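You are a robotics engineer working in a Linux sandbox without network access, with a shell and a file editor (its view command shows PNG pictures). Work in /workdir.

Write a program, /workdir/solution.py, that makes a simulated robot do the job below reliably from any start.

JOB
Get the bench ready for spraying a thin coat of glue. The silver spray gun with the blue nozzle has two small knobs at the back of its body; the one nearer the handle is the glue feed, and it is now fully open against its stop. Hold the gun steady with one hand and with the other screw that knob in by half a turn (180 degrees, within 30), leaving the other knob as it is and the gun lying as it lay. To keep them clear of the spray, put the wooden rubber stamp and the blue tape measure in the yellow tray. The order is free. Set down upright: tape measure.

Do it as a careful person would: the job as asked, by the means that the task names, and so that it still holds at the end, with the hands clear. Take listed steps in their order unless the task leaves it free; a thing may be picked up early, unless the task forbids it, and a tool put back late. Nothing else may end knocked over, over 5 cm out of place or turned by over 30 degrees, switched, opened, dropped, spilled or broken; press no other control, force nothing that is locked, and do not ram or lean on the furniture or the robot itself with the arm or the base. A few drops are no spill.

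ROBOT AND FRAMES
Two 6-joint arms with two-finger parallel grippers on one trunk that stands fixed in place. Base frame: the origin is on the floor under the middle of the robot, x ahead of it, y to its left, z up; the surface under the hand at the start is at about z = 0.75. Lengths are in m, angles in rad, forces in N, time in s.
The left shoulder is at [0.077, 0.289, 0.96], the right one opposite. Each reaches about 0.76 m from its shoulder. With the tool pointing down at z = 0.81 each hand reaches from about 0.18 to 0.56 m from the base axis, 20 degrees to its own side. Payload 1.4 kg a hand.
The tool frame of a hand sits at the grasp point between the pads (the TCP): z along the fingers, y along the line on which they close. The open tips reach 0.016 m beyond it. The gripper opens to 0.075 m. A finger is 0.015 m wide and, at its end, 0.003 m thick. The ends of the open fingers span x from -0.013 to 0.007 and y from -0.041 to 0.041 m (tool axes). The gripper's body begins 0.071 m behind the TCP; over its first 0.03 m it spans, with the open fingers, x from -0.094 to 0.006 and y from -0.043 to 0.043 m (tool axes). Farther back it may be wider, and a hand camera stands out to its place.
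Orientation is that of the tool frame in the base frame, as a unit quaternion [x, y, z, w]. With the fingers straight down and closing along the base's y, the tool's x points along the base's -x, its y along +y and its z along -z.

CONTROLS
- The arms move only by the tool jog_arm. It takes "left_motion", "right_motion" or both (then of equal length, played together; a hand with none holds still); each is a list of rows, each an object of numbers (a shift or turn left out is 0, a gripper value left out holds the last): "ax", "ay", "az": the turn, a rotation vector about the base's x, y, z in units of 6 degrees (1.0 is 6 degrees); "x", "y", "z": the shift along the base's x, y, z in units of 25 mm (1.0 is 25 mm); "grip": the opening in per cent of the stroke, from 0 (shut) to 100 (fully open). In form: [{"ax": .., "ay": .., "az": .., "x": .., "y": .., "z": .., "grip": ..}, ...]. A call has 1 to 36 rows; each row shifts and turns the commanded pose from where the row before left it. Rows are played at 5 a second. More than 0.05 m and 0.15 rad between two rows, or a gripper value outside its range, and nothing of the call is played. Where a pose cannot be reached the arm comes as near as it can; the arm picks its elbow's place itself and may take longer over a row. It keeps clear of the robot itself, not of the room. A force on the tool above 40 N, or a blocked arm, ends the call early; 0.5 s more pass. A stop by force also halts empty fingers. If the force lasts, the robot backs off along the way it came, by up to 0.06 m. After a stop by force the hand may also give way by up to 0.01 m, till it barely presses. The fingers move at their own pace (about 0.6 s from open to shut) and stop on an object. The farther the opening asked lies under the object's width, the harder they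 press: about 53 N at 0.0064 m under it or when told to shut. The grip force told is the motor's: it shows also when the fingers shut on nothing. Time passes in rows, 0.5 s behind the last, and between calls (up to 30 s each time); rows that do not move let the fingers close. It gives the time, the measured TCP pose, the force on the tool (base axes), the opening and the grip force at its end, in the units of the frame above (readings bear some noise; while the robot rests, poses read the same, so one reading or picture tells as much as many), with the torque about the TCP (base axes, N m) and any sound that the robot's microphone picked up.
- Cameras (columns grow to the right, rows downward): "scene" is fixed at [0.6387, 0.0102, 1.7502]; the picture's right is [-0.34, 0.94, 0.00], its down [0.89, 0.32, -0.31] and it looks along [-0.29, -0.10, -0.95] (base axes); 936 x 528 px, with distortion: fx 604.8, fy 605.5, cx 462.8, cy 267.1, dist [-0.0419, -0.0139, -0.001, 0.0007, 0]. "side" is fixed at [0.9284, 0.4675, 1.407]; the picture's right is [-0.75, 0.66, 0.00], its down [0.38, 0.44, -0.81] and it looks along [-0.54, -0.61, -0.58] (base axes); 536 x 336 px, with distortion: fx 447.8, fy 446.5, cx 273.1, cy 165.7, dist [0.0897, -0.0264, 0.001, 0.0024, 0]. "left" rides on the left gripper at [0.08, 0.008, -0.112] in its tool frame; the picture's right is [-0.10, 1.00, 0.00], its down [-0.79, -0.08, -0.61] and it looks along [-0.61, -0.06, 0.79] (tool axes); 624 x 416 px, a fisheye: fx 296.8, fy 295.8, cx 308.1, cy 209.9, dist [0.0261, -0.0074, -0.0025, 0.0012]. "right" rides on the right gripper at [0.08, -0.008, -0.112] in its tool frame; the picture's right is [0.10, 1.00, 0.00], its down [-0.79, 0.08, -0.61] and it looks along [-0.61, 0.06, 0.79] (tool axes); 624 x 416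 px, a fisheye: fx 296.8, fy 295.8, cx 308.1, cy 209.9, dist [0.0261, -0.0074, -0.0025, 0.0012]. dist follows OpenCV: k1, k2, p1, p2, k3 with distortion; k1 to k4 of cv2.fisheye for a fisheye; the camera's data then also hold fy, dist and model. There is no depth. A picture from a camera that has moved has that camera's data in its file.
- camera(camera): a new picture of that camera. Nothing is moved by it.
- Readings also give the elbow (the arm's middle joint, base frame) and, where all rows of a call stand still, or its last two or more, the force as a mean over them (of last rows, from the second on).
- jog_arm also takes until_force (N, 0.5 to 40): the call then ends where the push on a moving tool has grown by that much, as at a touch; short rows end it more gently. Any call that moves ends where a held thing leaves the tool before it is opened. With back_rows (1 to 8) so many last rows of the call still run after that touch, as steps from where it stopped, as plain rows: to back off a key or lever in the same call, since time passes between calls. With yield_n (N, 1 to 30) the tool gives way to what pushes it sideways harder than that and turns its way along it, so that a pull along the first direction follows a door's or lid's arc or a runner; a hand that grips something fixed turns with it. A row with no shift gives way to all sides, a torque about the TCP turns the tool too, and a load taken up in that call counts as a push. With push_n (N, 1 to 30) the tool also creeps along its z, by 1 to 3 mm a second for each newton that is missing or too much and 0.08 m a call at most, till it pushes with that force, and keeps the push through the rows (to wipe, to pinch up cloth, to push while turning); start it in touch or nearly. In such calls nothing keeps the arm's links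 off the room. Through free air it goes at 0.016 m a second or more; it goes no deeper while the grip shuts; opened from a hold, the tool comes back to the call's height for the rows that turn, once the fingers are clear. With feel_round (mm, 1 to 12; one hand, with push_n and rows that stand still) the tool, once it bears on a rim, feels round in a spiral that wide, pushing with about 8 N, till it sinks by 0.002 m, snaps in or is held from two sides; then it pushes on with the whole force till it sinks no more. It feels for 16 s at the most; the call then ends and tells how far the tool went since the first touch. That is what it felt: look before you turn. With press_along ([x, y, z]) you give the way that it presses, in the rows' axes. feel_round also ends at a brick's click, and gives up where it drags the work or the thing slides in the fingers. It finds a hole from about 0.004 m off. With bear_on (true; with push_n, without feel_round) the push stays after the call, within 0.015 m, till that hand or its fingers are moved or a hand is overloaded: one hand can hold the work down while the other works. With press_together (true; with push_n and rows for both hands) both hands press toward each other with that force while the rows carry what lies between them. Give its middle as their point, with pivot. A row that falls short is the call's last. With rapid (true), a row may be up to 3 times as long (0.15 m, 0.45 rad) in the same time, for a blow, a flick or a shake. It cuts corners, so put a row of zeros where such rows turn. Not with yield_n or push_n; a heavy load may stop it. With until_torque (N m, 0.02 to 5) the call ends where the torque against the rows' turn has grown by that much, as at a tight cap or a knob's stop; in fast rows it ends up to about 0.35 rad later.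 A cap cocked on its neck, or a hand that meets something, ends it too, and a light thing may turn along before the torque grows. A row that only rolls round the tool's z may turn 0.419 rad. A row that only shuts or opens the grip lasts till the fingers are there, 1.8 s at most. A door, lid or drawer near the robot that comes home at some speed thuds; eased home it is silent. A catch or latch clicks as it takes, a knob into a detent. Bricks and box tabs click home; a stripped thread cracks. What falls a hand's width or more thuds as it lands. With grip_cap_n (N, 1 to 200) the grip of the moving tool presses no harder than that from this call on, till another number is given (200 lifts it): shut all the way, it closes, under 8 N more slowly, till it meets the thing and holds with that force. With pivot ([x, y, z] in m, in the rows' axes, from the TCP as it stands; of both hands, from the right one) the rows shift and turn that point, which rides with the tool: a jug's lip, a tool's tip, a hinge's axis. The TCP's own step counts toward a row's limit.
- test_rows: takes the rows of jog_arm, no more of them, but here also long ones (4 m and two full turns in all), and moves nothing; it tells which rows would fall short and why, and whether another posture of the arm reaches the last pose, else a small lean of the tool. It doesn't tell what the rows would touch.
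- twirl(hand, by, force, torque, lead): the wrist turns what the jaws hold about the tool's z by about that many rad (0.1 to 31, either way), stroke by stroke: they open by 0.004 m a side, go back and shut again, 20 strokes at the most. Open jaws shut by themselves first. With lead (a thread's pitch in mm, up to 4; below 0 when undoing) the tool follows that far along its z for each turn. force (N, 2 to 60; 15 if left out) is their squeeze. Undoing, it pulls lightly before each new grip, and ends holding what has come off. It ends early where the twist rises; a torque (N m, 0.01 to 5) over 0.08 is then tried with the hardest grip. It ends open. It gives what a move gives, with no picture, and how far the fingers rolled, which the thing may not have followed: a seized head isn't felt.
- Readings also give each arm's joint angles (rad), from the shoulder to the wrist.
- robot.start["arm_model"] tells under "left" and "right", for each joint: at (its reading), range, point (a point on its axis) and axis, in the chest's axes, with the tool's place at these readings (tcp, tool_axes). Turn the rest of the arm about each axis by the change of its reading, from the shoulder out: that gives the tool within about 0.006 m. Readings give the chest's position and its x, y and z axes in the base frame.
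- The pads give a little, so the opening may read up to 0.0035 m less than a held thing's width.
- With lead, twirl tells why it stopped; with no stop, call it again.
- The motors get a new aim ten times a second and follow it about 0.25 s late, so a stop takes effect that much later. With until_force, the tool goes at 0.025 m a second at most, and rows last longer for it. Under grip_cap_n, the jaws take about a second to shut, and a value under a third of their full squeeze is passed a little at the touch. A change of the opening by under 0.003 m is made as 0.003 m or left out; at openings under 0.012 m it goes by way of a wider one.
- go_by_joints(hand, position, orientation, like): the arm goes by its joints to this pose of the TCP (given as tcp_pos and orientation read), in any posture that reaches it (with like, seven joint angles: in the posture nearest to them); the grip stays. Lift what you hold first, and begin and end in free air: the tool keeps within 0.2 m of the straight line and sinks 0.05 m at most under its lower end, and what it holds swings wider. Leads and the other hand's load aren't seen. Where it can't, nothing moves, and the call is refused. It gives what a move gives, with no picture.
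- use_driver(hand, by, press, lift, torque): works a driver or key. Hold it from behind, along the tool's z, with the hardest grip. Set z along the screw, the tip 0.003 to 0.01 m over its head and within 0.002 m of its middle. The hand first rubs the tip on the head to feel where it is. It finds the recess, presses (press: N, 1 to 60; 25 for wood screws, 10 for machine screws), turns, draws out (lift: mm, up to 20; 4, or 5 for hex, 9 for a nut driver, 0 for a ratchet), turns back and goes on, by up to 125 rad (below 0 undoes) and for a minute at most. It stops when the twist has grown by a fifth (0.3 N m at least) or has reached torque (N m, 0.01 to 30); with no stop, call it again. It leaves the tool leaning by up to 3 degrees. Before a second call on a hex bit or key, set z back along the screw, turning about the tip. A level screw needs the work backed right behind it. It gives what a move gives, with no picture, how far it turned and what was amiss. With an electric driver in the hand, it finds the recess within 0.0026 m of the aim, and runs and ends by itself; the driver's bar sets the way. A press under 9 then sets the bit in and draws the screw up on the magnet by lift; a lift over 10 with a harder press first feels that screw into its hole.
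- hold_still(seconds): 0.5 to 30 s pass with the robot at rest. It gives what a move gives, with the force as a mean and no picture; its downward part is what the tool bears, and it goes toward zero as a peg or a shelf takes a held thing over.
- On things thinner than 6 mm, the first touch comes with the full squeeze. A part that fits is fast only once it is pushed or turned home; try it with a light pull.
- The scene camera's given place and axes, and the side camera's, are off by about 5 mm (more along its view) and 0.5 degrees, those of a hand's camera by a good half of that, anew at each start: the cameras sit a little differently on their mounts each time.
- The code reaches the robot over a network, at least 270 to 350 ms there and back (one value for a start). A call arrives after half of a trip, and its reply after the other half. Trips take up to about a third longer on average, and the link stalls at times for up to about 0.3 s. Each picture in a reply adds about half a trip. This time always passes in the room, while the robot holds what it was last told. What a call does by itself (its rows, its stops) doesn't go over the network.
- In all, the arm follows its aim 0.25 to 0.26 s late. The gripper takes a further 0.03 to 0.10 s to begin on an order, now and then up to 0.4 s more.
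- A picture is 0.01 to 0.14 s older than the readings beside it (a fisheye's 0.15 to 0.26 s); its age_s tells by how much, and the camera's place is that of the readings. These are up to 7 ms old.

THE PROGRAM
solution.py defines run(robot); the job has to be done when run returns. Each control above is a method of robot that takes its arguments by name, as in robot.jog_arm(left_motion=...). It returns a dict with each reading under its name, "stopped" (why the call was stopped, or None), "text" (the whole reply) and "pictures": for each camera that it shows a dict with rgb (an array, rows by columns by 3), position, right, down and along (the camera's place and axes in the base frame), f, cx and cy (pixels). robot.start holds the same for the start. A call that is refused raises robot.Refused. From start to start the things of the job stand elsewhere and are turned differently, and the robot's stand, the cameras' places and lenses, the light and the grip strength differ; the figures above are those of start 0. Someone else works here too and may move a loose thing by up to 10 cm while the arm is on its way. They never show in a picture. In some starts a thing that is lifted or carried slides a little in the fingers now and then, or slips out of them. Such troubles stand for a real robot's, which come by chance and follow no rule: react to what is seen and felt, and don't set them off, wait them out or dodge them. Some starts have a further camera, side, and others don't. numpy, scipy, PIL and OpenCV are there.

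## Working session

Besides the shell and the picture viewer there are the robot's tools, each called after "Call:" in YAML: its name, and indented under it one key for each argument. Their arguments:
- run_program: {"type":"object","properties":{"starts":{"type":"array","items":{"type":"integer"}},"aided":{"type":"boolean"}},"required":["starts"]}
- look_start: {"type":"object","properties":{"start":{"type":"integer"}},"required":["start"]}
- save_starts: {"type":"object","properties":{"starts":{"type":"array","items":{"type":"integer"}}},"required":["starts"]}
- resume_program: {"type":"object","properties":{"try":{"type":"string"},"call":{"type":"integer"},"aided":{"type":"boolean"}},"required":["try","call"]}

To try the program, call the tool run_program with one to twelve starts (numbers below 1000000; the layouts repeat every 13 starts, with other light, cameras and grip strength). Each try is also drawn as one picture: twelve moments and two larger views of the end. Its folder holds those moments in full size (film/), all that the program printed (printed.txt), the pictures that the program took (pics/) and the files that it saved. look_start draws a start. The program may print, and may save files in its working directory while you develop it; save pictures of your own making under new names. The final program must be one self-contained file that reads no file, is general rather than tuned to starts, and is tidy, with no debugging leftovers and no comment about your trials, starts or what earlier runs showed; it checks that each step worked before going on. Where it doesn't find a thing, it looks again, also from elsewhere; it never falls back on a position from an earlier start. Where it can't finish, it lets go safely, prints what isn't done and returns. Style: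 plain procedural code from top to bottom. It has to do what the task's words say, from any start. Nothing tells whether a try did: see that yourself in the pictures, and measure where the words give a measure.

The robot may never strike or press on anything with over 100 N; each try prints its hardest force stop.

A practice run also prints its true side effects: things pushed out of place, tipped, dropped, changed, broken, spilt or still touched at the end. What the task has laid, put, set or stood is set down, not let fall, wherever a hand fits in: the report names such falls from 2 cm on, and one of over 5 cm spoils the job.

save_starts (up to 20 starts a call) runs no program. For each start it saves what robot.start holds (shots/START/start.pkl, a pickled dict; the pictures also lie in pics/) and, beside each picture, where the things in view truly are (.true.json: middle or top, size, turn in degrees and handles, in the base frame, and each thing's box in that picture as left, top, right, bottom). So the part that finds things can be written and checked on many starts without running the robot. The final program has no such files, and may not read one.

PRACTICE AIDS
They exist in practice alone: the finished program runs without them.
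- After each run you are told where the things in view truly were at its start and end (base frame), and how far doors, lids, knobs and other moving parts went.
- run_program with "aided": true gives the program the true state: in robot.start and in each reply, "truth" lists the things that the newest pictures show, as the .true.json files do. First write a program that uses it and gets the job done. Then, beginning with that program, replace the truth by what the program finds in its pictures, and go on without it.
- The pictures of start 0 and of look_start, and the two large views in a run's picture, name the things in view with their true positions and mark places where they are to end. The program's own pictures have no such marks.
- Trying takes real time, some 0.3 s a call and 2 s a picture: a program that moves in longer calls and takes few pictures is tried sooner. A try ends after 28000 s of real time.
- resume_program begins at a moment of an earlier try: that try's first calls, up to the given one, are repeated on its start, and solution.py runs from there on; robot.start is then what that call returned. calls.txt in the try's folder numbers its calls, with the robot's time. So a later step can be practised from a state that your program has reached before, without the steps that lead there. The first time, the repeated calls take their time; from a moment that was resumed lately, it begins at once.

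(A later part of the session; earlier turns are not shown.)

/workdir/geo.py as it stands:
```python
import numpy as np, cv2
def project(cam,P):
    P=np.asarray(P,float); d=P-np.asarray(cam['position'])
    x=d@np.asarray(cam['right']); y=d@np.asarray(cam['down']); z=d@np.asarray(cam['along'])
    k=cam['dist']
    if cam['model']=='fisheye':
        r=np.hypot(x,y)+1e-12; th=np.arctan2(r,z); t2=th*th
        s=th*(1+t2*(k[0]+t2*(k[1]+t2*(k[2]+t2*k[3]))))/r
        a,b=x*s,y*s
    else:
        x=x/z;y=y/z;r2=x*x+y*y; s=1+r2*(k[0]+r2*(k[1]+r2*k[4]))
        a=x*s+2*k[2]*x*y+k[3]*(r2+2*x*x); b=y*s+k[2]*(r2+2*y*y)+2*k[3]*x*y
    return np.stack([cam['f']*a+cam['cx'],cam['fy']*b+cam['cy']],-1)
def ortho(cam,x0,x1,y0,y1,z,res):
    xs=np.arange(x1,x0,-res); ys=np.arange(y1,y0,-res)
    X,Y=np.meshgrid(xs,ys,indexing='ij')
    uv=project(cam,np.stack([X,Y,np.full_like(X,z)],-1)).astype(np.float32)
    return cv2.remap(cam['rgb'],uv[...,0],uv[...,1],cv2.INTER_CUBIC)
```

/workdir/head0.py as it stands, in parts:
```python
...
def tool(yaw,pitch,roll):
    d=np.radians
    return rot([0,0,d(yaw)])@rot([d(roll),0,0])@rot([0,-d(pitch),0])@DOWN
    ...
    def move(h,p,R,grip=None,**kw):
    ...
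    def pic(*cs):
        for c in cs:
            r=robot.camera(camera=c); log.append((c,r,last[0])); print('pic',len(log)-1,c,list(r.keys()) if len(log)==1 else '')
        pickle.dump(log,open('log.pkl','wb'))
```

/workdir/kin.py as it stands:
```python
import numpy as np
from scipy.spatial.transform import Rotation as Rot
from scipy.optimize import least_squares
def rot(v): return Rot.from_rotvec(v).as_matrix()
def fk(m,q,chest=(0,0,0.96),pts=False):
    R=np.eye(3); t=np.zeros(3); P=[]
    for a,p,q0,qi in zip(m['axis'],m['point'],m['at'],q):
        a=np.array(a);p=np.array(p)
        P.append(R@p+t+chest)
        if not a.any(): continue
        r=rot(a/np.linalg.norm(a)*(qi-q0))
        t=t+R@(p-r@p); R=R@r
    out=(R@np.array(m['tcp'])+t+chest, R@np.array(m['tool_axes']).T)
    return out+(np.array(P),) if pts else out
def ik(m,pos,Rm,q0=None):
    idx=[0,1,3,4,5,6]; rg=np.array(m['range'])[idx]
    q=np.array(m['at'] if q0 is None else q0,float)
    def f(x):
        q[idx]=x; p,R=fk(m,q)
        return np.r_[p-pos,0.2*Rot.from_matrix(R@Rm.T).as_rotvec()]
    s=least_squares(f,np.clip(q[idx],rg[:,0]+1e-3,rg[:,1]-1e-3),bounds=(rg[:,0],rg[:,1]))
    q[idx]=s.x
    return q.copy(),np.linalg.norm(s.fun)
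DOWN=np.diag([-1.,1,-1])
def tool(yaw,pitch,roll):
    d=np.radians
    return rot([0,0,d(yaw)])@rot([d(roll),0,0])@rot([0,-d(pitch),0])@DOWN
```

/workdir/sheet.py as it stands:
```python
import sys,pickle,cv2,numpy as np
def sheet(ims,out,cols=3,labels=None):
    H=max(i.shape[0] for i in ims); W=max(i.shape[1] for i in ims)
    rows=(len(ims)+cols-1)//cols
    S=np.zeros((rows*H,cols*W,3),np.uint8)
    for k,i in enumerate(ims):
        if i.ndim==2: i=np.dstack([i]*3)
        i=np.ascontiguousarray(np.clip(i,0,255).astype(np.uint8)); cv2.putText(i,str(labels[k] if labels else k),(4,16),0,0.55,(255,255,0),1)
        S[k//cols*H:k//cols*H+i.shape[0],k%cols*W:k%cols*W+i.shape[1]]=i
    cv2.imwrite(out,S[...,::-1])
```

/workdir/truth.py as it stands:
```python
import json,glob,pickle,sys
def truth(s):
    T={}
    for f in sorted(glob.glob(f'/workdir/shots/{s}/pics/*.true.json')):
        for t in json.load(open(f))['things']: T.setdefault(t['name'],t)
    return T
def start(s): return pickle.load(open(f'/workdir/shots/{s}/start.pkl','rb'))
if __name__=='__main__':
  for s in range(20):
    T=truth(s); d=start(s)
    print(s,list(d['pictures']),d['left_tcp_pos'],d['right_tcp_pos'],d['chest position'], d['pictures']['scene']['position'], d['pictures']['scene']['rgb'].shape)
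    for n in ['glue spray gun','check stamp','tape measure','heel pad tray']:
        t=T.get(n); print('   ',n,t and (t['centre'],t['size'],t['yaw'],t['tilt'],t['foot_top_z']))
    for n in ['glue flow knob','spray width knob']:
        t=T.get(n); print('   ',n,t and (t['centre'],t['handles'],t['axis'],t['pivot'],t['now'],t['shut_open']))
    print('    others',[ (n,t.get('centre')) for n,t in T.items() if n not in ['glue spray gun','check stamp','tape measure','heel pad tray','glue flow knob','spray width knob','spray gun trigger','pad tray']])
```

View /workdir/v/a.png

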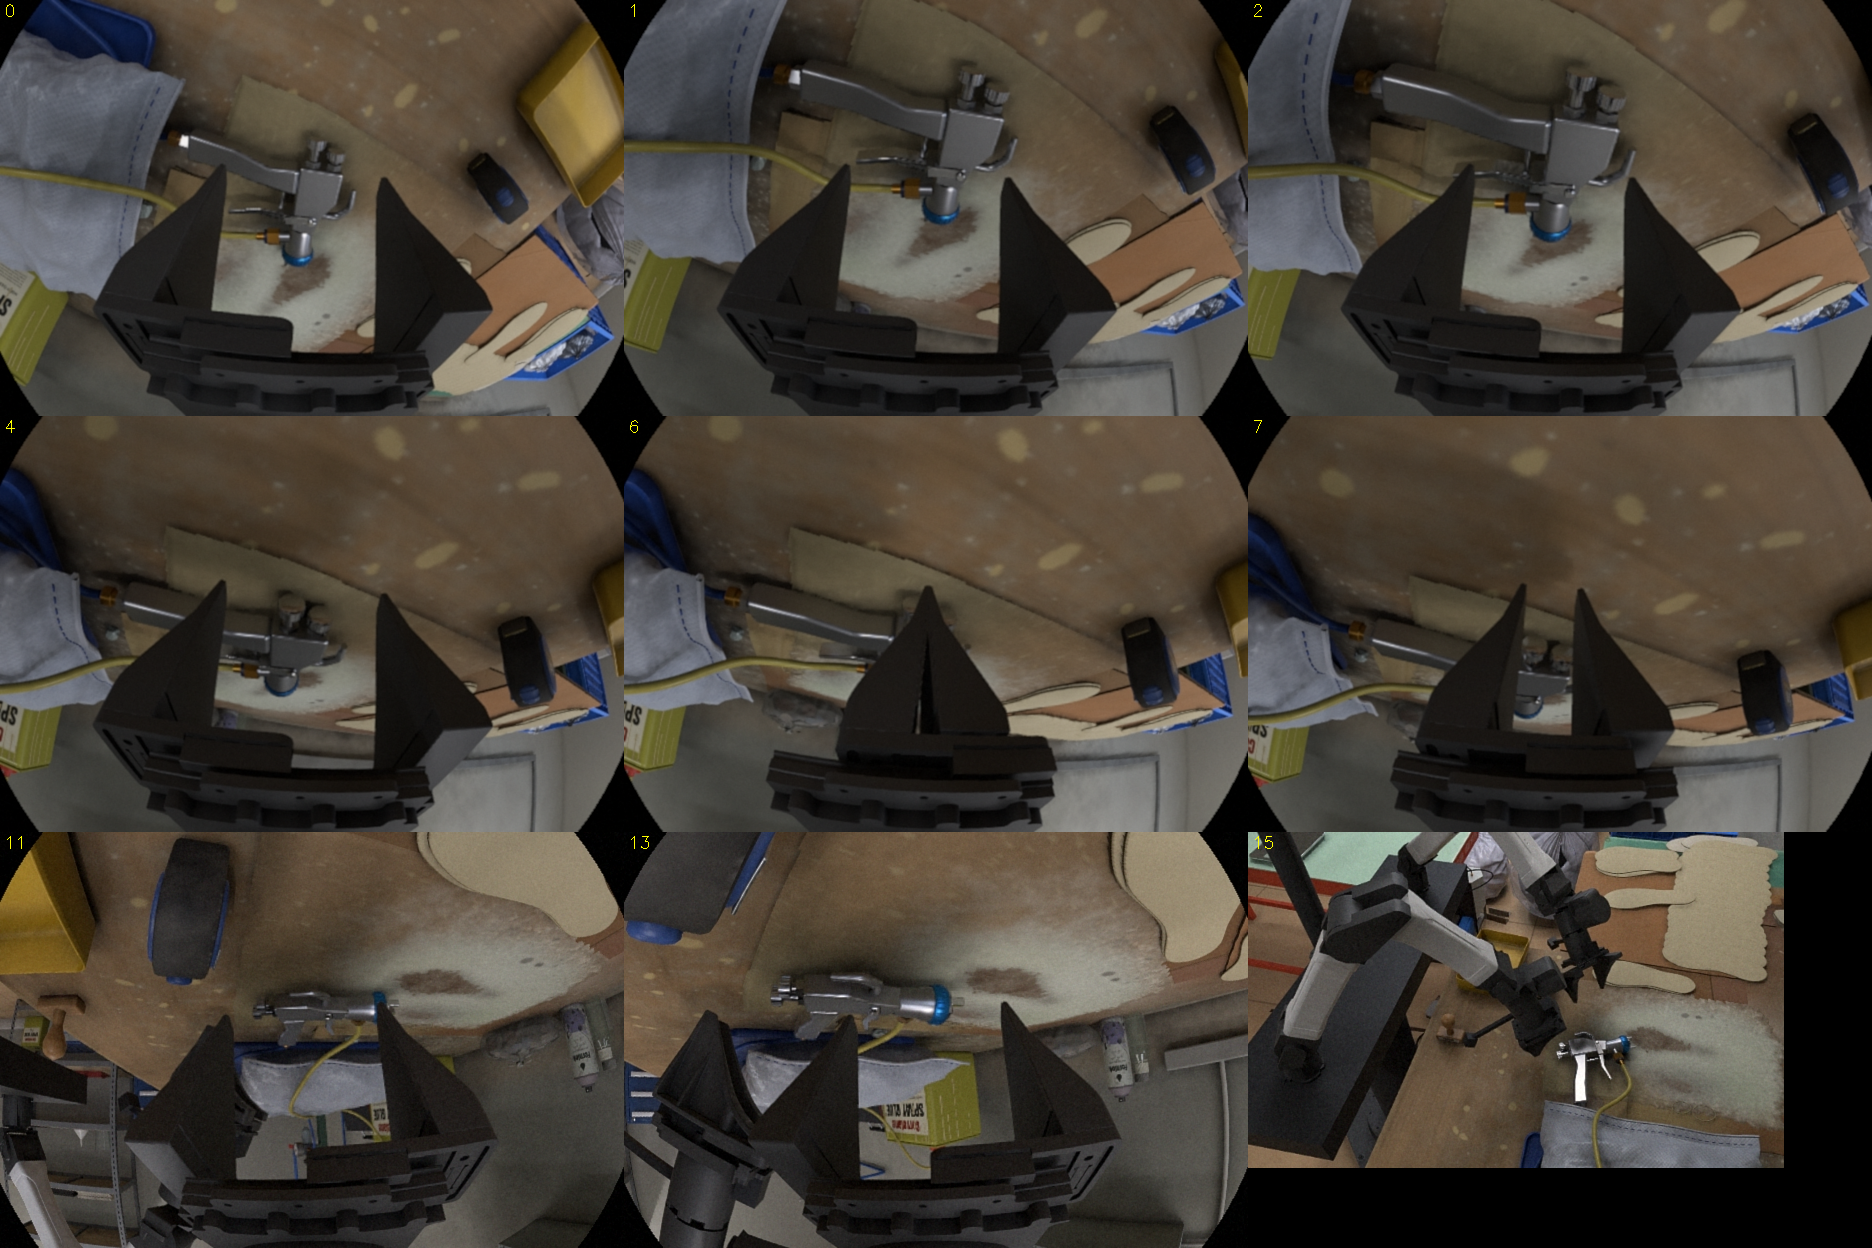

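```bash
cd /workdir; python3 -c "
import pickle
L=pickle.load(open('runs/003_start3/log.pkl','rb'))
print(L[0][2]['text']); print(L[0][2].keys()); print(L[0][1]['pictures']['right'].keys())
"; grep -a "^{" runs/002_start0/printed.txt | cut -c1-900
cat head0.py - > solution.py <<'E'
    r=move('left',[0.33,0.25,0.97],tool(0,0,0))
    r=move('right',[0.45,-0.14,0.92],tool(21,15,0))
    r=move('right',[0.58,-0.09,0.88],tool(21,30,0)); pic('right')
    r=move('right',[0.60,-0.085,0.83],tool(21,30,0)); pic('right')
    r=move('right',[0.59,-0.09,0.83],tool(21,45,0)); pic('right')
    r=move('right',[0.56,-0.10,0.815],tool(21,40,0)); pic('right')
    r=move('right',[0.527,-0.111,0.82],tool(21,30,0)); pic('right')
    r=move('right',[0.527,-0.111,0.80],tool(21,30,0),32); pic('right')
    r=move('right',[0.527,-0.111,0.82],tool(21,30,30),32); pic('right')
    r=move('right',[0.527,-0.111,0.82],tool(21,30,-30),32); pic('right')
    r=move('right',[0.50,-0.12,0.85],tool(21,0,0),32); pic('right')
    r=move('left',[0.45,0.12,0.90],tool(-50,30,0))
    r=move('left',[0.49,0.06,0.86],tool(-69,50,0)); pic('left')
    r=move('right',[0.50,-0.12,0.85],tool(21,0,0),100); pic('left')
    r=move('right',[0.46,-0.14,0.85],tool(-60,0,0),100); pic('left')
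    r=move('right',[0.46,-0.14,0.85],tool(-60,0,0),25); pic('left')
    r=move('right',[0.46,-0.14,0.85],tool(21,0,0),25); pic('left')
    r=move('right',[0.42,-0.24,0.90],tool(21,0,0),100)
    r=move('left',[0.56,-0.08,0.86],tool(-69,60,0)); pic('left')
    print(r['text'])
E
```

```text
clock: 7.1
left_tcp_pos: [0.3298, 0.2496, 0.9694]
left_orientation: [-0.002, 1.0, 0.001, -0.003]
left_contact_force: [2.7, -1.4, 1.3]
left_wrist_torque: [0.01, 0.01, 0.05]
left_grip_width: 0.0751
left_grip_force: 0.0
left_joint angles: [0.159, 0.18, 0.0, 1.672, 1.295, 1.573, 0.162]
left_elbow: [0.1261, 0.2891, 1.22]
right_tcp_pos: [0.4839, -0.1353, 0.9201]
right_orientation: [-0.184, 0.982, 0.007, 0.035]
right_contact_force: [-9.4, -5.0, -4.5]
right_wrist_torque: [0.18, -0.46, 0.0]
right_grip_width: 0.0751
right_grip_force: 0.1
right_joint angles: [0.37, 0.946, 0.0, 0.67, 1.454, 1.571, 0.0]
right_elbow: [0.278, -0.2149, 1.1141]
right hand out of reach, approached as far as the arm can: row 1 (row 1: joint 4 at its end (1 is at the shoulder); short by 0.021 m and 0.0 rad)
right joints allow a turn about the tool's z of: [2.094, -2.094]
chest position: [0.0, 0.0001, 0.9601]
chest axes: [[1.0, 0.0, 0.0], [0.0, 1.0, 0.0], [0.0, 0.0, 1.0]]
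dict_keys(['stopped', 'text', 'clock', 'left_tcp_pos', 'left_orientation', 'left_contact_force', 'left_wrist_torque', 'left_grip_width', 'left_grip_force', 'left_joint angles', 'left_elbow', 'right_tcp_pos', 'right_orientation', 'right_contact_force', 'right_wrist_torque', 'right_grip_width', 'right_grip_force', 'right_joint angles', 'right_elbow', 'right hand out of reach, approached as far as the arm can', "right joints allow a turn about the tool's z of", 'chest position', 'chest axes', 'pictures'])
dict_keys(['position', 'right', 'down', 'along', 'f', 'cx', 'cy', 'fy', 'dist', 'model', 'age_s', 'rgb'])
{'stopped': None, 'text': "left hand would fall short: row 1 (row 1: the arm can't take that pose from this posture; short by 0.145 m and 0.0 rad; no clear posture reaches the last pose from here)", 'left hand would fall short': "row 1 (row 1: the arm can't take that pose from this posture; short by 0.145 m and 0.0 rad; no clear posture reaches the last pose from here)", 'truth': [{'name': 'glue spray gun', 'centre': [0.618, -0.128, 0.771], 'size': [0.159, 0.038, 0.204], 'yaw': 21.0, 'tilt': 91, 'foot_top_z': [0.745, 0.797]}, {'name': 'glue flow knob', 'centre': [0.527, -0.111, 0.765], 'handles': [[0.524, -0.112, 0.764]], 'moves': 'turns', 'axis': [-0.93, -0.36, -0.07], 'pivot': [0.537, -0.107, 0.765], 'now': 360.0, 'shut_open': [0.0, 360.0]}, {'name': 'check stamp', 'centre': [0.349, -0.141, 0.789], 'size': [0.062, 0.032, 0.078], 'yaw': -112.0, 'tilt': 0, 'foot_top_z': [0.75, 0.828], 'h
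```

Call:
run_program:
  starts: [0]

```text
start 0: the program ran to its end; ended at 48 s after 34 calls; force stops 0; side effects: none; picture: runs/004_start0/film.png
truly, at the start (base frame, m): glue spray gun middle [0.618, -0.128, 0.771], turned 21.0 degrees; glue flow knob middle [0.527, -0.111, 0.765], turned to 360.0 degrees (shut 0.0, open 360.0); check stamp middle [0.349, -0.141, 0.789], turned -112.0 degrees; pad tray top [0.372, 0.037, 0.754], turned 174.0 degrees; tape measure middle [0.448, 0.185, 0.783], turned 161.0 degrees; heel pad tray middle [0.372, 0.037, 0.77], turned 174.0 degrees; spray width knob middle [0.527, -0.088, 0.765], turned to 180.0 degrees (shut 0.0, open 180.0); spray gun trigger middle [0.624, -0.126, 0.771], turned to -0.0 degrees (shut 0.0, open 16.0); crumpled film scrap middle [0.718, -0.259, 0.755]; medium foam insole middle [0.696, 0.176, 0.755], turned -179.0 degrees; medium foam insole middle [0.7, 0.179, 0.758], turned -180.0 degrees
truly, at the end (base frame, m): glue spray gun middle [0.618, -0.128, 0.771], turned 21.0 degrees; glue flow knob middle [0.527, -0.111, 0.765], turned to 360.0 degrees (shut 0.0, open 360.0); check stamp middle [0.349, -0.141, 0.789], turned -112.0 degrees; pad tray top [0.372, 0.037, 0.754], turned 174.0 degrees; tape measure middle [0.448, 0.185, 0.783], turned 161.0 degrees; spray width knob middle [0.527, -0.088, 0.765], turned to 180.0 degrees (shut 0.0, open 180.0); spray gun trigger middle [0.624, -0.126, 0.771], turned to -0.0 degrees (shut 0.0, open 16.0); heel pad tray middle [0.372, 0.037, 0.77], turned 174.0 degrees; crumpled film scrap middle [0.718, -0.259, 0.755]; rubber band middle [0.784, -0.178, 0.756], turned -75.0 degrees; medium foam insole middle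 [0.696, 0.176, 0.755], turned -179.0 degrees; medium foam insole middle [0.7, 0.179, 0.758], turned -180.0 degrees; rubber band middle [0.827, -0.181, 0.756], turned -75.0 degrees; blue crate lid middle [0.658, -0.495, 0.757], turned -90.0 degrees; woven sack of foam blanks middle [0.708, -0.491, 0.824], turned -89.0 degrees; yellow glue hose middle [0.769, -0.456, 0.901]
truly, parts that move: glue flow knob turns from 0 (shut) to 360 (open) degrees: 360 at the start, 360 to 360 on the way, 360 at the end; spray width knob turns from 0 (shut) to 180 (open) degrees: 180 at the start, 180 to 180 on the way, 180 at the end; spray gun trigger turns from 0 (shut) to 16 (open) degrees: -0 at the start, -0 to -0 on the way, -0 at the end
] None 0.0751 10.4
pic 2 right 
right [ 0.56  -0.1    0.815] err mm [ 2.5  0.  -5.4] deg [0.2 0.2 0.2] F [5.7, 2.0, -2.3] None 0.0751 12.3
pic 3 right 
right [ 0.527 -0.111  0.82 ] err mm [-0.7 -1.  -9.7] deg [-0.4  1.1  0.3] F [-5.0, -2.3, -0.8] None 0.0751 14.2
pic 4 right 
right [ 0.527 -0.111  0.8  ] err mm [6.3 1.1 7.7] deg [ 0.4 -1.1  0.2] F [1.1, 0.6, 2.6] None 0.0241 16.3
pic 5 right 
right [ 0.527 -0.111  0.82 ] err mm [0.  0.  1.9] deg [-0.5 -0.7  0.3] F [-9.2, -0.2, 1.8] None 0.0241 18.8
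pic 6 right 
right [ 0.527 -0.111  0.82 ] err mm [ 0.3 -1.6  3.5] deg [ 0.5 -0.  -0.2] F [-8.1, -5.9, 1.9] None 0.0241 22.1
pic 7 right 
right [ 0.5  -0.12  0.85] err mm [13.8  5.4  6.9] deg [ 1.5 -4.3  0.3] F [-1.3, -0.6, -0.2] None 0.0241 25.1
pic 8 right 
left [0.45 0.12 0.9 ] err mm [0.3 2.8 2.1] deg [ 0.3 -0.5  0.7] F [-1.0, 1.5, 0.8] None 0.0751 28.3
left [0.49 0.06 0.86] err mm [-1.5 -0.7 -1.6] deg [0.4 0.  0.3] F [-9.4, 1.7, -0.2] None 0.0751 30.3
pic 9 left 
right [ 0.5  -0.12  0.85] err mm [18.2  7.   2.7] deg [ 1.9 -5.   0.3] F [-0.9, 0.2, -0.3] None 0.0747 32.4
pic 10 left 
right [ 0.46 -0.14  0.85] err mm [ 0.5  0.7 -5. ] deg [-0.2  0.4  0.5] F [10.0, 3.0, -0.4] None 0.0747 36.3
pic 11 left 
right [ 0.46 -0.14  0.85] err mm [ 1.   0.2 -4.9] deg [-0.1  0.3  0.3] F [3.9, 2.0, 0.2] None 0.0185 38.5
pic 12 left 
right [ 0.46 -0.14  0.85] err mm [ 0.3 -2.2  3. ] deg [ 0.1 -0.3 -0.5] F [-6.3, -2.6, -0.5] None 0.0185 42.3
pic 13 left 
right [ 0.42 -0.24  0.9 ] err mm [ 2.2 -0.5 -3.8] deg [-0.2  0.2 -0. ] F [5.4, 1.7, -0.1] None 0.0751 44.8
left [ 0.56 -0.08  0.86] err mm [-0.3  0.4  4.2] deg [-0.1 -0.5 -0.1] F [-0.3, -0.2, 1.7] None 0.0751 47.1
pic 14 left 
clock: 47.1
left_tcp_pos: [0.5597, -0.0796, 0.8642]
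left_orientation: [0.492, 0.711, -0.282, 0.415]
left_contact_force: [-0.3, -0.2, 1.7]
left_wrist_torque: [0.07, 0.07, -0.03]
left_grip_width: 0.0751
left_grip_force: 0.1
left_joint angles: [0.527, 0.929, 0.0, 1.244, 0.03, 0.998, -0.386]
left_elbow: [0.26, 0.1828, 1.1179]
right_tcp_pos: [0.4222, -0.2406, 0.896]
right_orientation: [-0.182, 0.983, -0.001, -0.002]
right_contact_force: [4.5, 0.8, -0.4]
right_wrist_torque: [-0.05, -0.02, 0.01]
right_grip_width: 0.0751
right_grip_force: 0.2
right_joint angles: [0.185, 0.571, 0.0, 1.422, 1.15, 1.574, -0.18]
right_elbow: [0.2199, -0.27, 1.1819]
left joints allow a turn about the tool's z of: [1.571, -2.443]
chest position: [0.0001, 0.0001, 0.9598]
chest axes: [[1.0, 0.0, 0.0], [0.0, 1.0, 0.0], [0.0, 0.0, 1.0]]
```

```bash
cd /workdir; python3 -c "
from sheet import *; from geo import *
L=pickle.load(open('runs/004_start0/log.pkl','rb'))
ids=[1,5,9,10,11,14]
sheet([L[i][1]['pictures'][L[i][0]]['rgb'] for i in ids],'v/a.png',3,ids)
ims=[]
ids=[0,1,2,3,4,5,6,7]
for i in ids:
    c=L[i][1]['pictures'][L[i][0]]; u=project(c,[0.527,-0.104,0.765])
    ims.append(cv2.resize(cv2.getRectSubPix(c['rgb'],(130,130),tuple(u)),None,fx=3.5,fy=3.5,interpolation=cv2.INTER_CUBIC)*1.5)
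sheet(ims,'v/b.png',4,ids)
"
```

```text
(no output)
```

View /workdir/v/a.png

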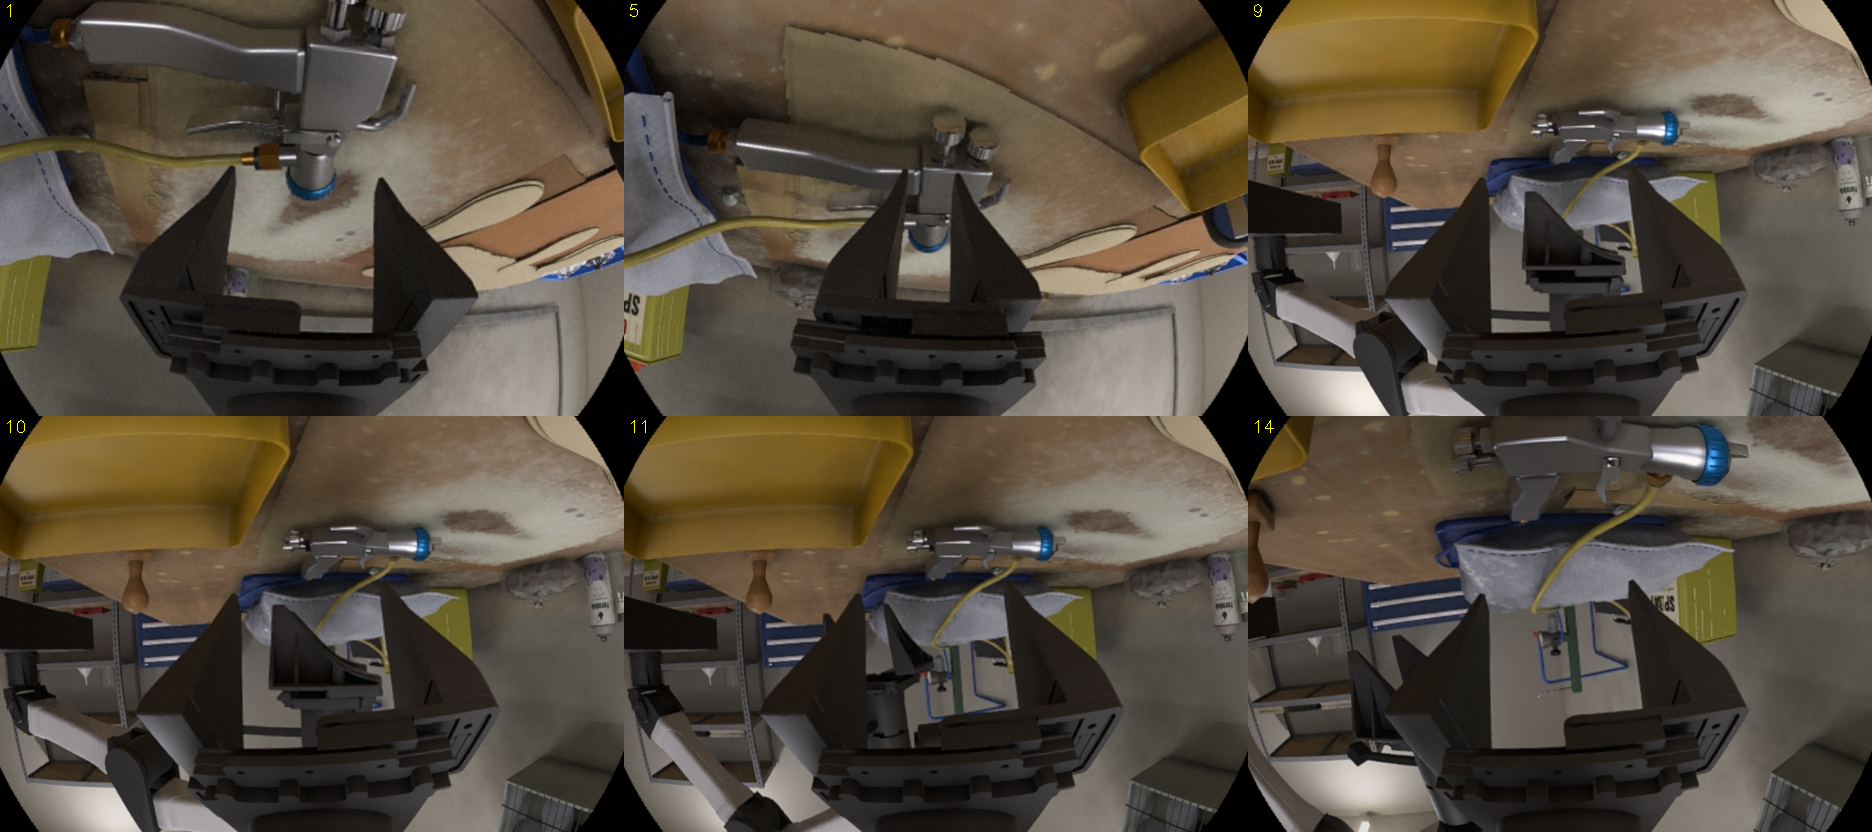

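View /workdir/v/b.png

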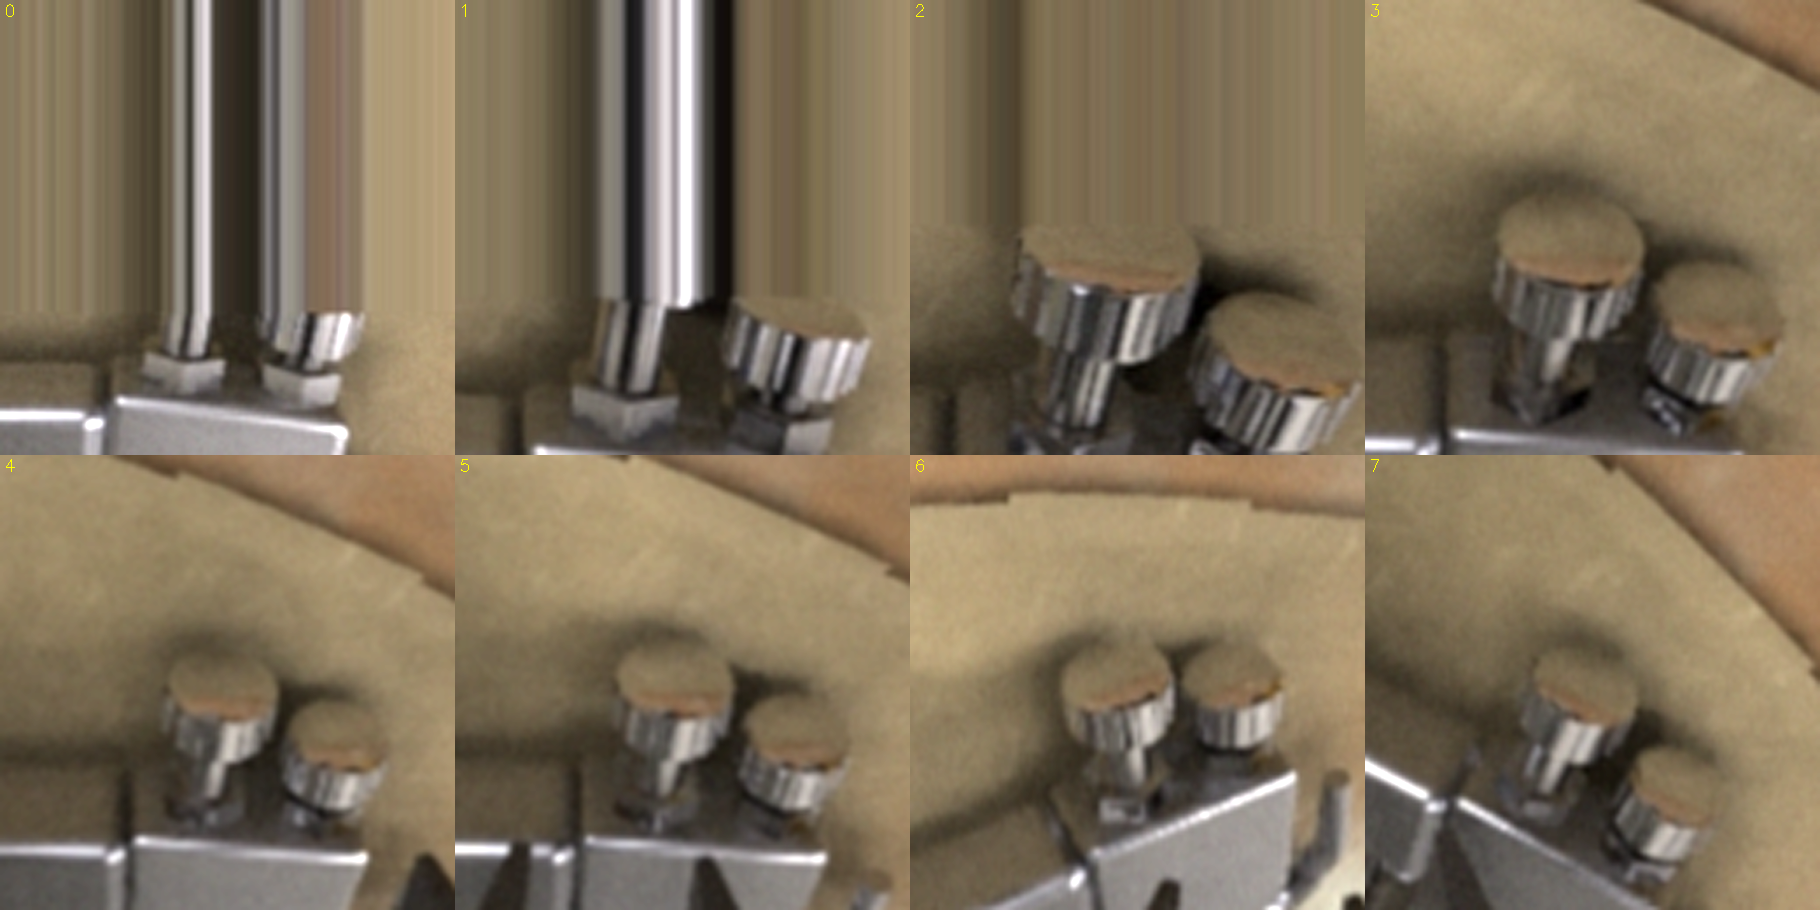

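```bash
cd /workdir; cat >> geo.py <<'E'
GA=np.array([0.931,0.358,0.069]); GA/=np.linalg.norm(GA)
GN=np.array([-0.069,-0.012,1.0]); GN-=GA*(GN@GA); GN/=np.linalg.norm(GN)
GL=np.cross(GN,GA); GR=np.stack([GA,GL,GN],1); GO=np.array([0.537,-0.107,0.765])
def plane_view(cam,o,ex,ey,xr,yr,res):
    xs=np.arange(xr[0],xr[1],res); ys=np.arange(yr[1],yr[0],-res)
    X,Y=np.meshgrid(xs,ys)
    uv=project(cam,o+X[...,None]*ex+Y[...,None]*ey).astype(np.float32)
    return cv2.remap(cam['rgb'],uv[...,0],uv[...,1],cv2.INTER_CUBIC)
def grid(im,xr,yr,res,step=0.01):
    im=np.ascontiguousarray(np.clip(im,0,255).astype(np.uint8)); ov=im.copy()
    for x in np.arange(np.ceil(xr[0]/step)*step,xr[1],step):
        u=int(round((x-xr[0])/res)); cv2.line(ov,(u,0),(u,im.shape[0]),(0,255,0),1); cv2.putText(im,'%d'%round(x*1000),(u+2,im.shape[0]-4),0,0.4,(255,255,255),1)
    for y in np.arange(np.ceil(yr[0]/step)*step,yr[1],step):
        v=int(round((yr[1]-y)/res)); cv2.line(ov,(0,v),(im.shape[1],v),(0,255,0),1); cv2.putText(im,'%d'%round(y*1000),(2,v-2),0,0.4,(255,255,255),1)
    return cv2.addWeighted(im,0.82,ov,0.18,0)
E
python3 -c "
from truth import *; from geo import *
xr=(-0.03,0.16); yr=(-0.17,0.07); res=0.0002
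ims=[];sh=[]
for s in range(20):
    d=start(s); T=truth(s); o=GO+np.round((np.array(T['glue flow knob']['pivot'])-GO)/0.05)*0.05
    c=d['pictures']['scene']
    if s in (1,12): continue
    ims.append(plane_view(c,o+0.012*GN,GA,GL,xr,yr,res).astype(np.float32))
def feat(i):
    b=(i[...,2]-i[...,0])/(i.sum(-1)+30); return cv2.GaussianBlur(b,(0,0),3)
ref=feat(ims[0]); out=[]
for it in range(2):
  out=[];sh=[]
  for i in ims:
    m=cv2.matchTemplate(feat(i),ref[100:-200,100:-60],cv2.TM_CCOEFF_NORMED); _,v,_,l=cv2.minMaxLoc(m)
    dx,dy=l[0]-100,l[1]-100; sh.append((dx,dy,v))
    out.append(cv2.warpAffine(i,np.float32([[1,0,-dx],[0,1,-dy]]),i.shape[1::-1],borderMode=cv2.BORDER_REPLICATE))
  A=np.median(out,0); ref=feat(A.astype(np.float32))
sh=np.array(sh); print(sh.round(2)); m=sh.mean(0)
A=cv2.warpAffine(A.astype(np.float32),np.float32([[1,0,m[0]],[0,1,m[1]]]),A.shape[1::-1])
cv2.imwrite('v/a.png',grid(A*1.5,xr,yr,res)[...,::-1])
"
```

```text
[[  -1.      0.      0.97]
 [ -11.    -50.      0.98]
 [ -86.    -82.      0.97]
 [ -36.    -35.      0.98]
 [ -67.    -34.      0.98]
 [ -77.    -13.      0.97]
 [ -61.    -16.      0.97]
 [  -6.   -100.      0.98]
 [ -79.    -95.      0.98]
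 [ -59.    -36.      0.98]
 [-100.    -51.      0.95]
 [ -46.     -8.      0.98]
 [ -45.    -14.      0.99]
 [ -39.     34.      0.96]
 [ -32.    -60.      0.98]
 [ -21.    -44.      0.98]
 [ -32.     43.      0.98]
 [ -68.    -34.      0.98]]
```

View /workdir/v/a.png

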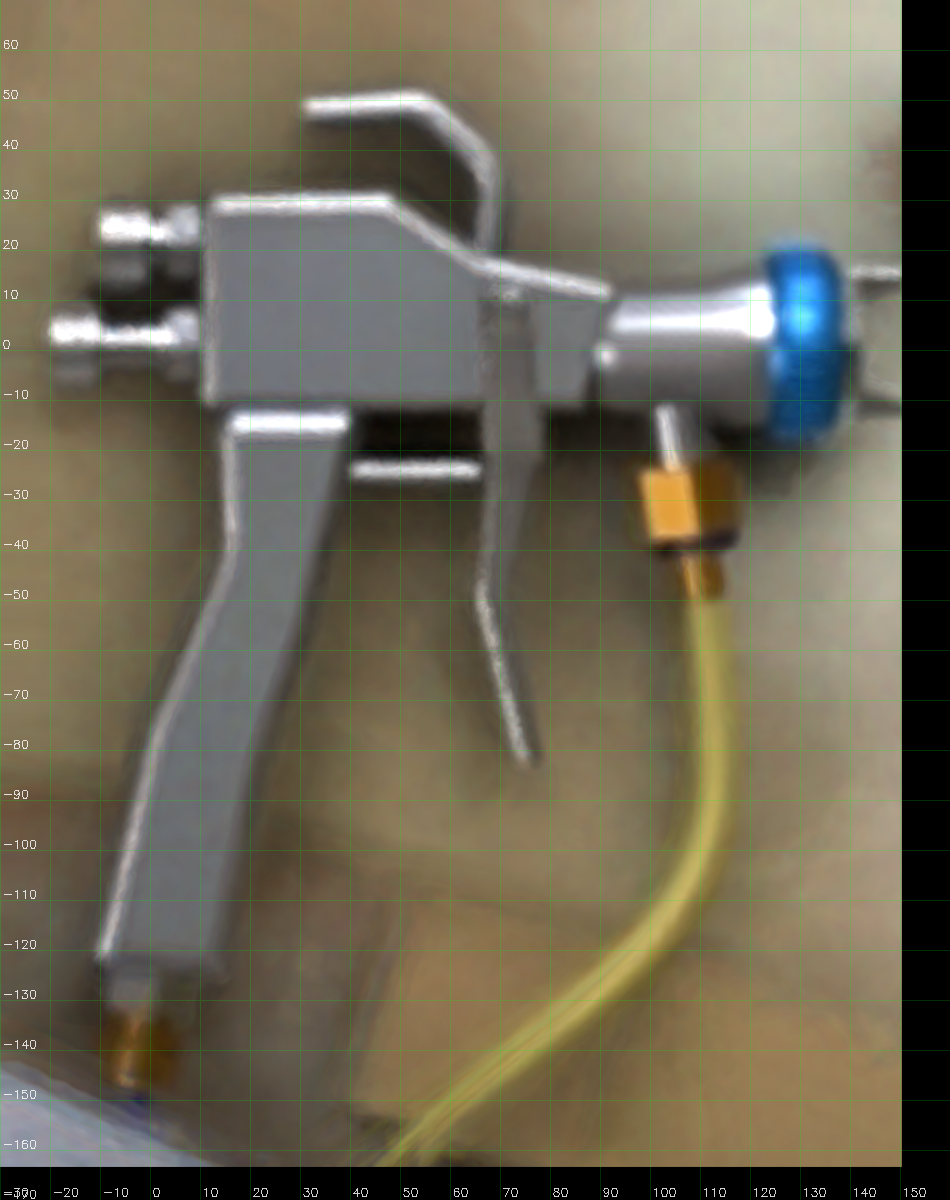

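```bash
cd /workdir; python3 -c "
from kin import *; from truth import *; from geo import *
np.set_printoptions(precision=2,suppress=True,linewidth=170)
M=start(0)['arm_model']['left']
def gp(a,l,n,off): return GO+GR@np.array([a,l,n])/1000+np.array([*off,0])
def slack(P,R):
    W=P+R@np.array([-0.044,0,-0.166]); 
    q,e=ik(M,P,R,[0.5,1.0,0,1.0,0.3,1.2,0])
    return ('  --%3d'%(e*1000)) if e>0.001 else '%.2f/%2d'%(q[3],np.degrees(q[6])//10)
for name,(a,l) in dict(neck=(100,0),tail=(42,49)).items():
  for off in [(0,0),(0.05,0.05)]:
    print(name,off,'roll -30..-60 ; entries elbow/j6')
    for p in [0,10,15,20,25,30,40]:
        print('  p',p,[slack(gp(a,l,0,off),tool(21,p,r)) for r in (-30,-35,-40,-45,-50,-55,-60)])
for name,(a,l,yaw) in dict(diag=(61,43,-22),stem=(68,30,-69)).items():
  for off in [(0,0),(0.05,0.05)]:
    print(name,off,'roll')
    for p in [20,30,40,45,50]:
        print('  p',p,[slack(gp(a,l,0,off),tool(yaw,p,r)) for r in (-30,-15,0,15,30,45)])
"
python3 -c "
from sheet import *; from geo import *
L=pickle.load(open('runs/004_start0/log.pkl','rb'))
def crop(i,c,w,h,z): return cv2.resize(cv2.getRectSubPix(L[i][1]['pictures'][L[i][0]]['rgb'],(w,h),c),None,fx=z,fy=z,interpolation=cv2.INTER_CUBIC)*1.6
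sheet([crop(10,(325,240),130,120,4.5),crop(10,(360,135),170,100,4.5),crop(14,(350,60),330,120,2.3),crop(1,(350,100),190,200,2.7)],'v/a.png',2)
"
```

```text
neck (0, 0) roll -30..-60 ; entries elbow/j6
  p 0 ['  -- 51', '  -- 43', '  -- 35', '  -- 27', '  -- 20', '  -- 14', '  --  8']
  p 10 ['  -- 33', '  -- 24', '  -- 15', '  --  7', '0.24/ 6', '0.61/ 6', '0.75/ 6']
  p 15 ['  -- 24', '  -- 15', '  --  6', '0.43/ 5', '0.69/ 6', '0.82/ 6', '0.91/ 6']
  p 20 ['  -- 16', '  --  7', '0.45/ 5', '0.71/ 6', '0.86/ 6', '0.96/ 6', '1.03/ 6']
  p 25 ['  --  8', '0.37/ 5', '0.70/ 6', '0.87/ 6', '0.98/ 6', '1.06/ 6', '1.12/ 6']
  p 30 ['  --  1', '0.66/ 5', '0.84/ 6', '0.97/ 6', '1.07/ 6', '1.14/ 6', '1.19/ 7']
  p 40 ['0.72/ 5', '0.89/ 6', '1.02/ 6', '1.11/ 6', '1.19/ 6', '1.24/ 6', '1.28/ 7']
neck (0.05, 0.05) roll -30..-60 ; entries elbow/j6
  p 0 ['  -- 70', '  -- 63', '  -- 55', '  -- 49', '  -- 42', '  -- 37', '  -- 32']
  p 10 ['  -- 50', '  -- 42', '  -- 35', '  -- 28', '  -- 21', '  -- 15', '  -- 10']
  p 15 ['  -- 41', '  -- 33', '  -- 25', '  -- 18', '  -- 11', '  --  5', '0.24/ 6']
  p 20 ['  -- 32', '  -- 24', '  -- 16', '  --  8', '  --  1', '0.54/ 6', '0.67/ 6']
  p 25 ['  -- 23', '  -- 15', '  --  7', '0.34/ 5', '0.63/ 6', '0.76/ 6', '0.84/ 6']
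  p 30 ['  -- 15', '  --  6', '0.40/ 5', '0.67/ 5', '0.80/ 6', '0.89/ 6', '0.96/ 6']
  p 40 ['0.24/ 5', '0.64/ 5', '0.80/ 5', '0.92/ 6', '1.00/ 6', '1.06/ 6', '1.10/ 6']
tail (0, 0) roll -30..-60 ; entries elbow/j6
  p 0 ['  --  2', '0.63/ 5', '0.83/ 5', '0.98/ 5', '1.08/ 5', '1.17/ 5', '1.24/ 6']
  p 10 ['0.87/ 5', '1.02/ 5', '1.15/ 5', '1.25/ 5', '1.33/ 6', '1.40/ 6', '1.45/ 6']
  p 15 ['1.01/ 5', '1.15/ 5', '1.26/ 5', '1.35/ 6', '1.42/ 6', '1.48/ 6', '1.53/ 6']
  p 20 ['1.13/ 5', '1.25/ 5', '1.35/ 6', '1.43/ 6', '1.50/ 6', '1.55/ 6', '1.59/ 6']
  p 25 ['1.23/ 5', '1.34/ 6', '1.43/ 6', '1.50/ 6', '1.57/ 6', '1.61/ 6', '1.65/ 7']
  p 30 ['1.30/ 5', '1.40/ 6', '1.49/ 6', '1.56/ 6', '1.62/ 6', '1.66/ 6', '1.69/ 7']
  p 40 ['1.42/ 6', '1.50/ 6', '1.58/ 6', '1.64/ 6', '1.69/ 6', '1.72/ 7', '1.75/ 7']
tail (0.05, 0.05) roll -30..-60 ; entries elbow/j6
  p 0 ['  -- 21', '  -- 13', '  --  5', '0.40/ 4', '0.67/ 5', '0.81/ 5', '0.91/ 5']
  p 10 ['0.24/ 4', '0.68/ 5', '0.85/ 5', '0.98/ 5', '1.08/ 5', '1.16/ 5', '1.21/ 6']
  p 15 ['0.71/ 5', '0.89/ 5', '1.03/ 5', '1.13/ 5', '1.21/ 5', '1.28/ 6', '1.32/ 6']
  p 20 ['0.91/ 5', '1.05/ 5', '1.16/ 5', '1.24/ 5', '1.32/ 5', '1.37/ 6', '1.41/ 6']
  p 25 ['1.05/ 5', '1.17/ 5', '1.26/ 5', '1.34/ 5', '1.40/ 6', '1.45/ 6', '1.49/ 6']
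  p 30 ['1.16/ 5', '1.26/ 5', '1.35/ 5', '1.42/ 5', '1.47/ 6', '1.52/ 6', '1.55/ 6']
  p 40 ['1.32/ 5', '1.40/ 5', '1.47/ 5', '1.53/ 6', '1.58/ 6', '1.61/ 6', '1.64/ 6']
diag (0, 0) roll
  p 20 ['  -- 18', '  -- 23', '  -- 30', '  -- 39', '  -- 49', '  -- 59']
  p 30 ['0.68/ 2', '0.48/ 1', '  --  4', '  -- 13', '  -- 23', '  -- 32']
  p 40 ['1.13/ 2', '1.05/ 1', '0.94/ 1', '0.78/ 0', '0.51/-1', '  --  5']
  p 45 ['1.27/ 2', '1.21/ 1', '1.12/ 0', '1.01/ 0', '0.86/-1', '0.68/-2']
  p 50 ['1.39/ 2', '1.34/ 1', '1.26/ 0', '1.17/ 0', '1.06/-1', '0.95/-3']
diag (0.05, 0.05) roll
  p 20 ['  -- 37', '  -- 38', '  -- 41', '  -- 46', '  -- 51', '  -- 57']
  p 30 ['  -- 10', '  -- 12', '  -- 15', '  -- 19', '  -- 25', '  -- 30']
  p 40 ['0.84/ 1', '0.80/ 1', '0.73/ 0', '0.62/-1', '0.39/-1', '  --  3']
  p 45 ['1.04/ 2', '1.02/ 1', '0.97/ 0', '0.90/-1', '0.81/-2', '0.70/-3']
  p 50 ['1.19/ 2', '1.17/ 1', '1.14/ 0', '1.08/-1', '1.02/-2', '0.94/-3']
stem (0, 0) roll
  p 20 ['  -- 90', '  -- 67', '  -- 44', '  -- 21', '  --  1', '0.85/-5']
  p 30 ['  -- 68', '  -- 45', '  -- 22', '0.24/-4', '0.93/-5', '1.17/-5']
  p 40 ['  -- 45', '  -- 24', '  --  2', '0.92/-4', '1.20/-5', '1.37/-6']
  p 45 ['  -- 33', '  -- 13', '0.67/-4', '1.07/-4', '1.30/-5', '1.44/-6']
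  p 50 ['  -- 22', '  --  3', '0.88/-3', '1.18/-4', '1.37/-5', '1.50/-6']
stem (0.05, 0.05) roll
  p 20 ['  --109', '  -- 83', '  -- 57', '  -- 31', '  --  7', '0.78/-6']
  p 30 ['  -- 88', '  -- 63', '  -- 37', '  -- 11', '0.77/-5', '1.10/-6']
  p 40 ['  -- 66', '  -- 43', '  -- 18', '0.62/-5', '1.06/-5', '1.28/-6']
  p 45 ['  -- 55', '  -- 33', '  --  9', '0.82/-5', '1.16/-5', '1.35/-6']
  p 50 ['  -- 44', '  -- 23', '0.24/-4', '0.95/-5', '1.23/-5', '1.39/-6']
```

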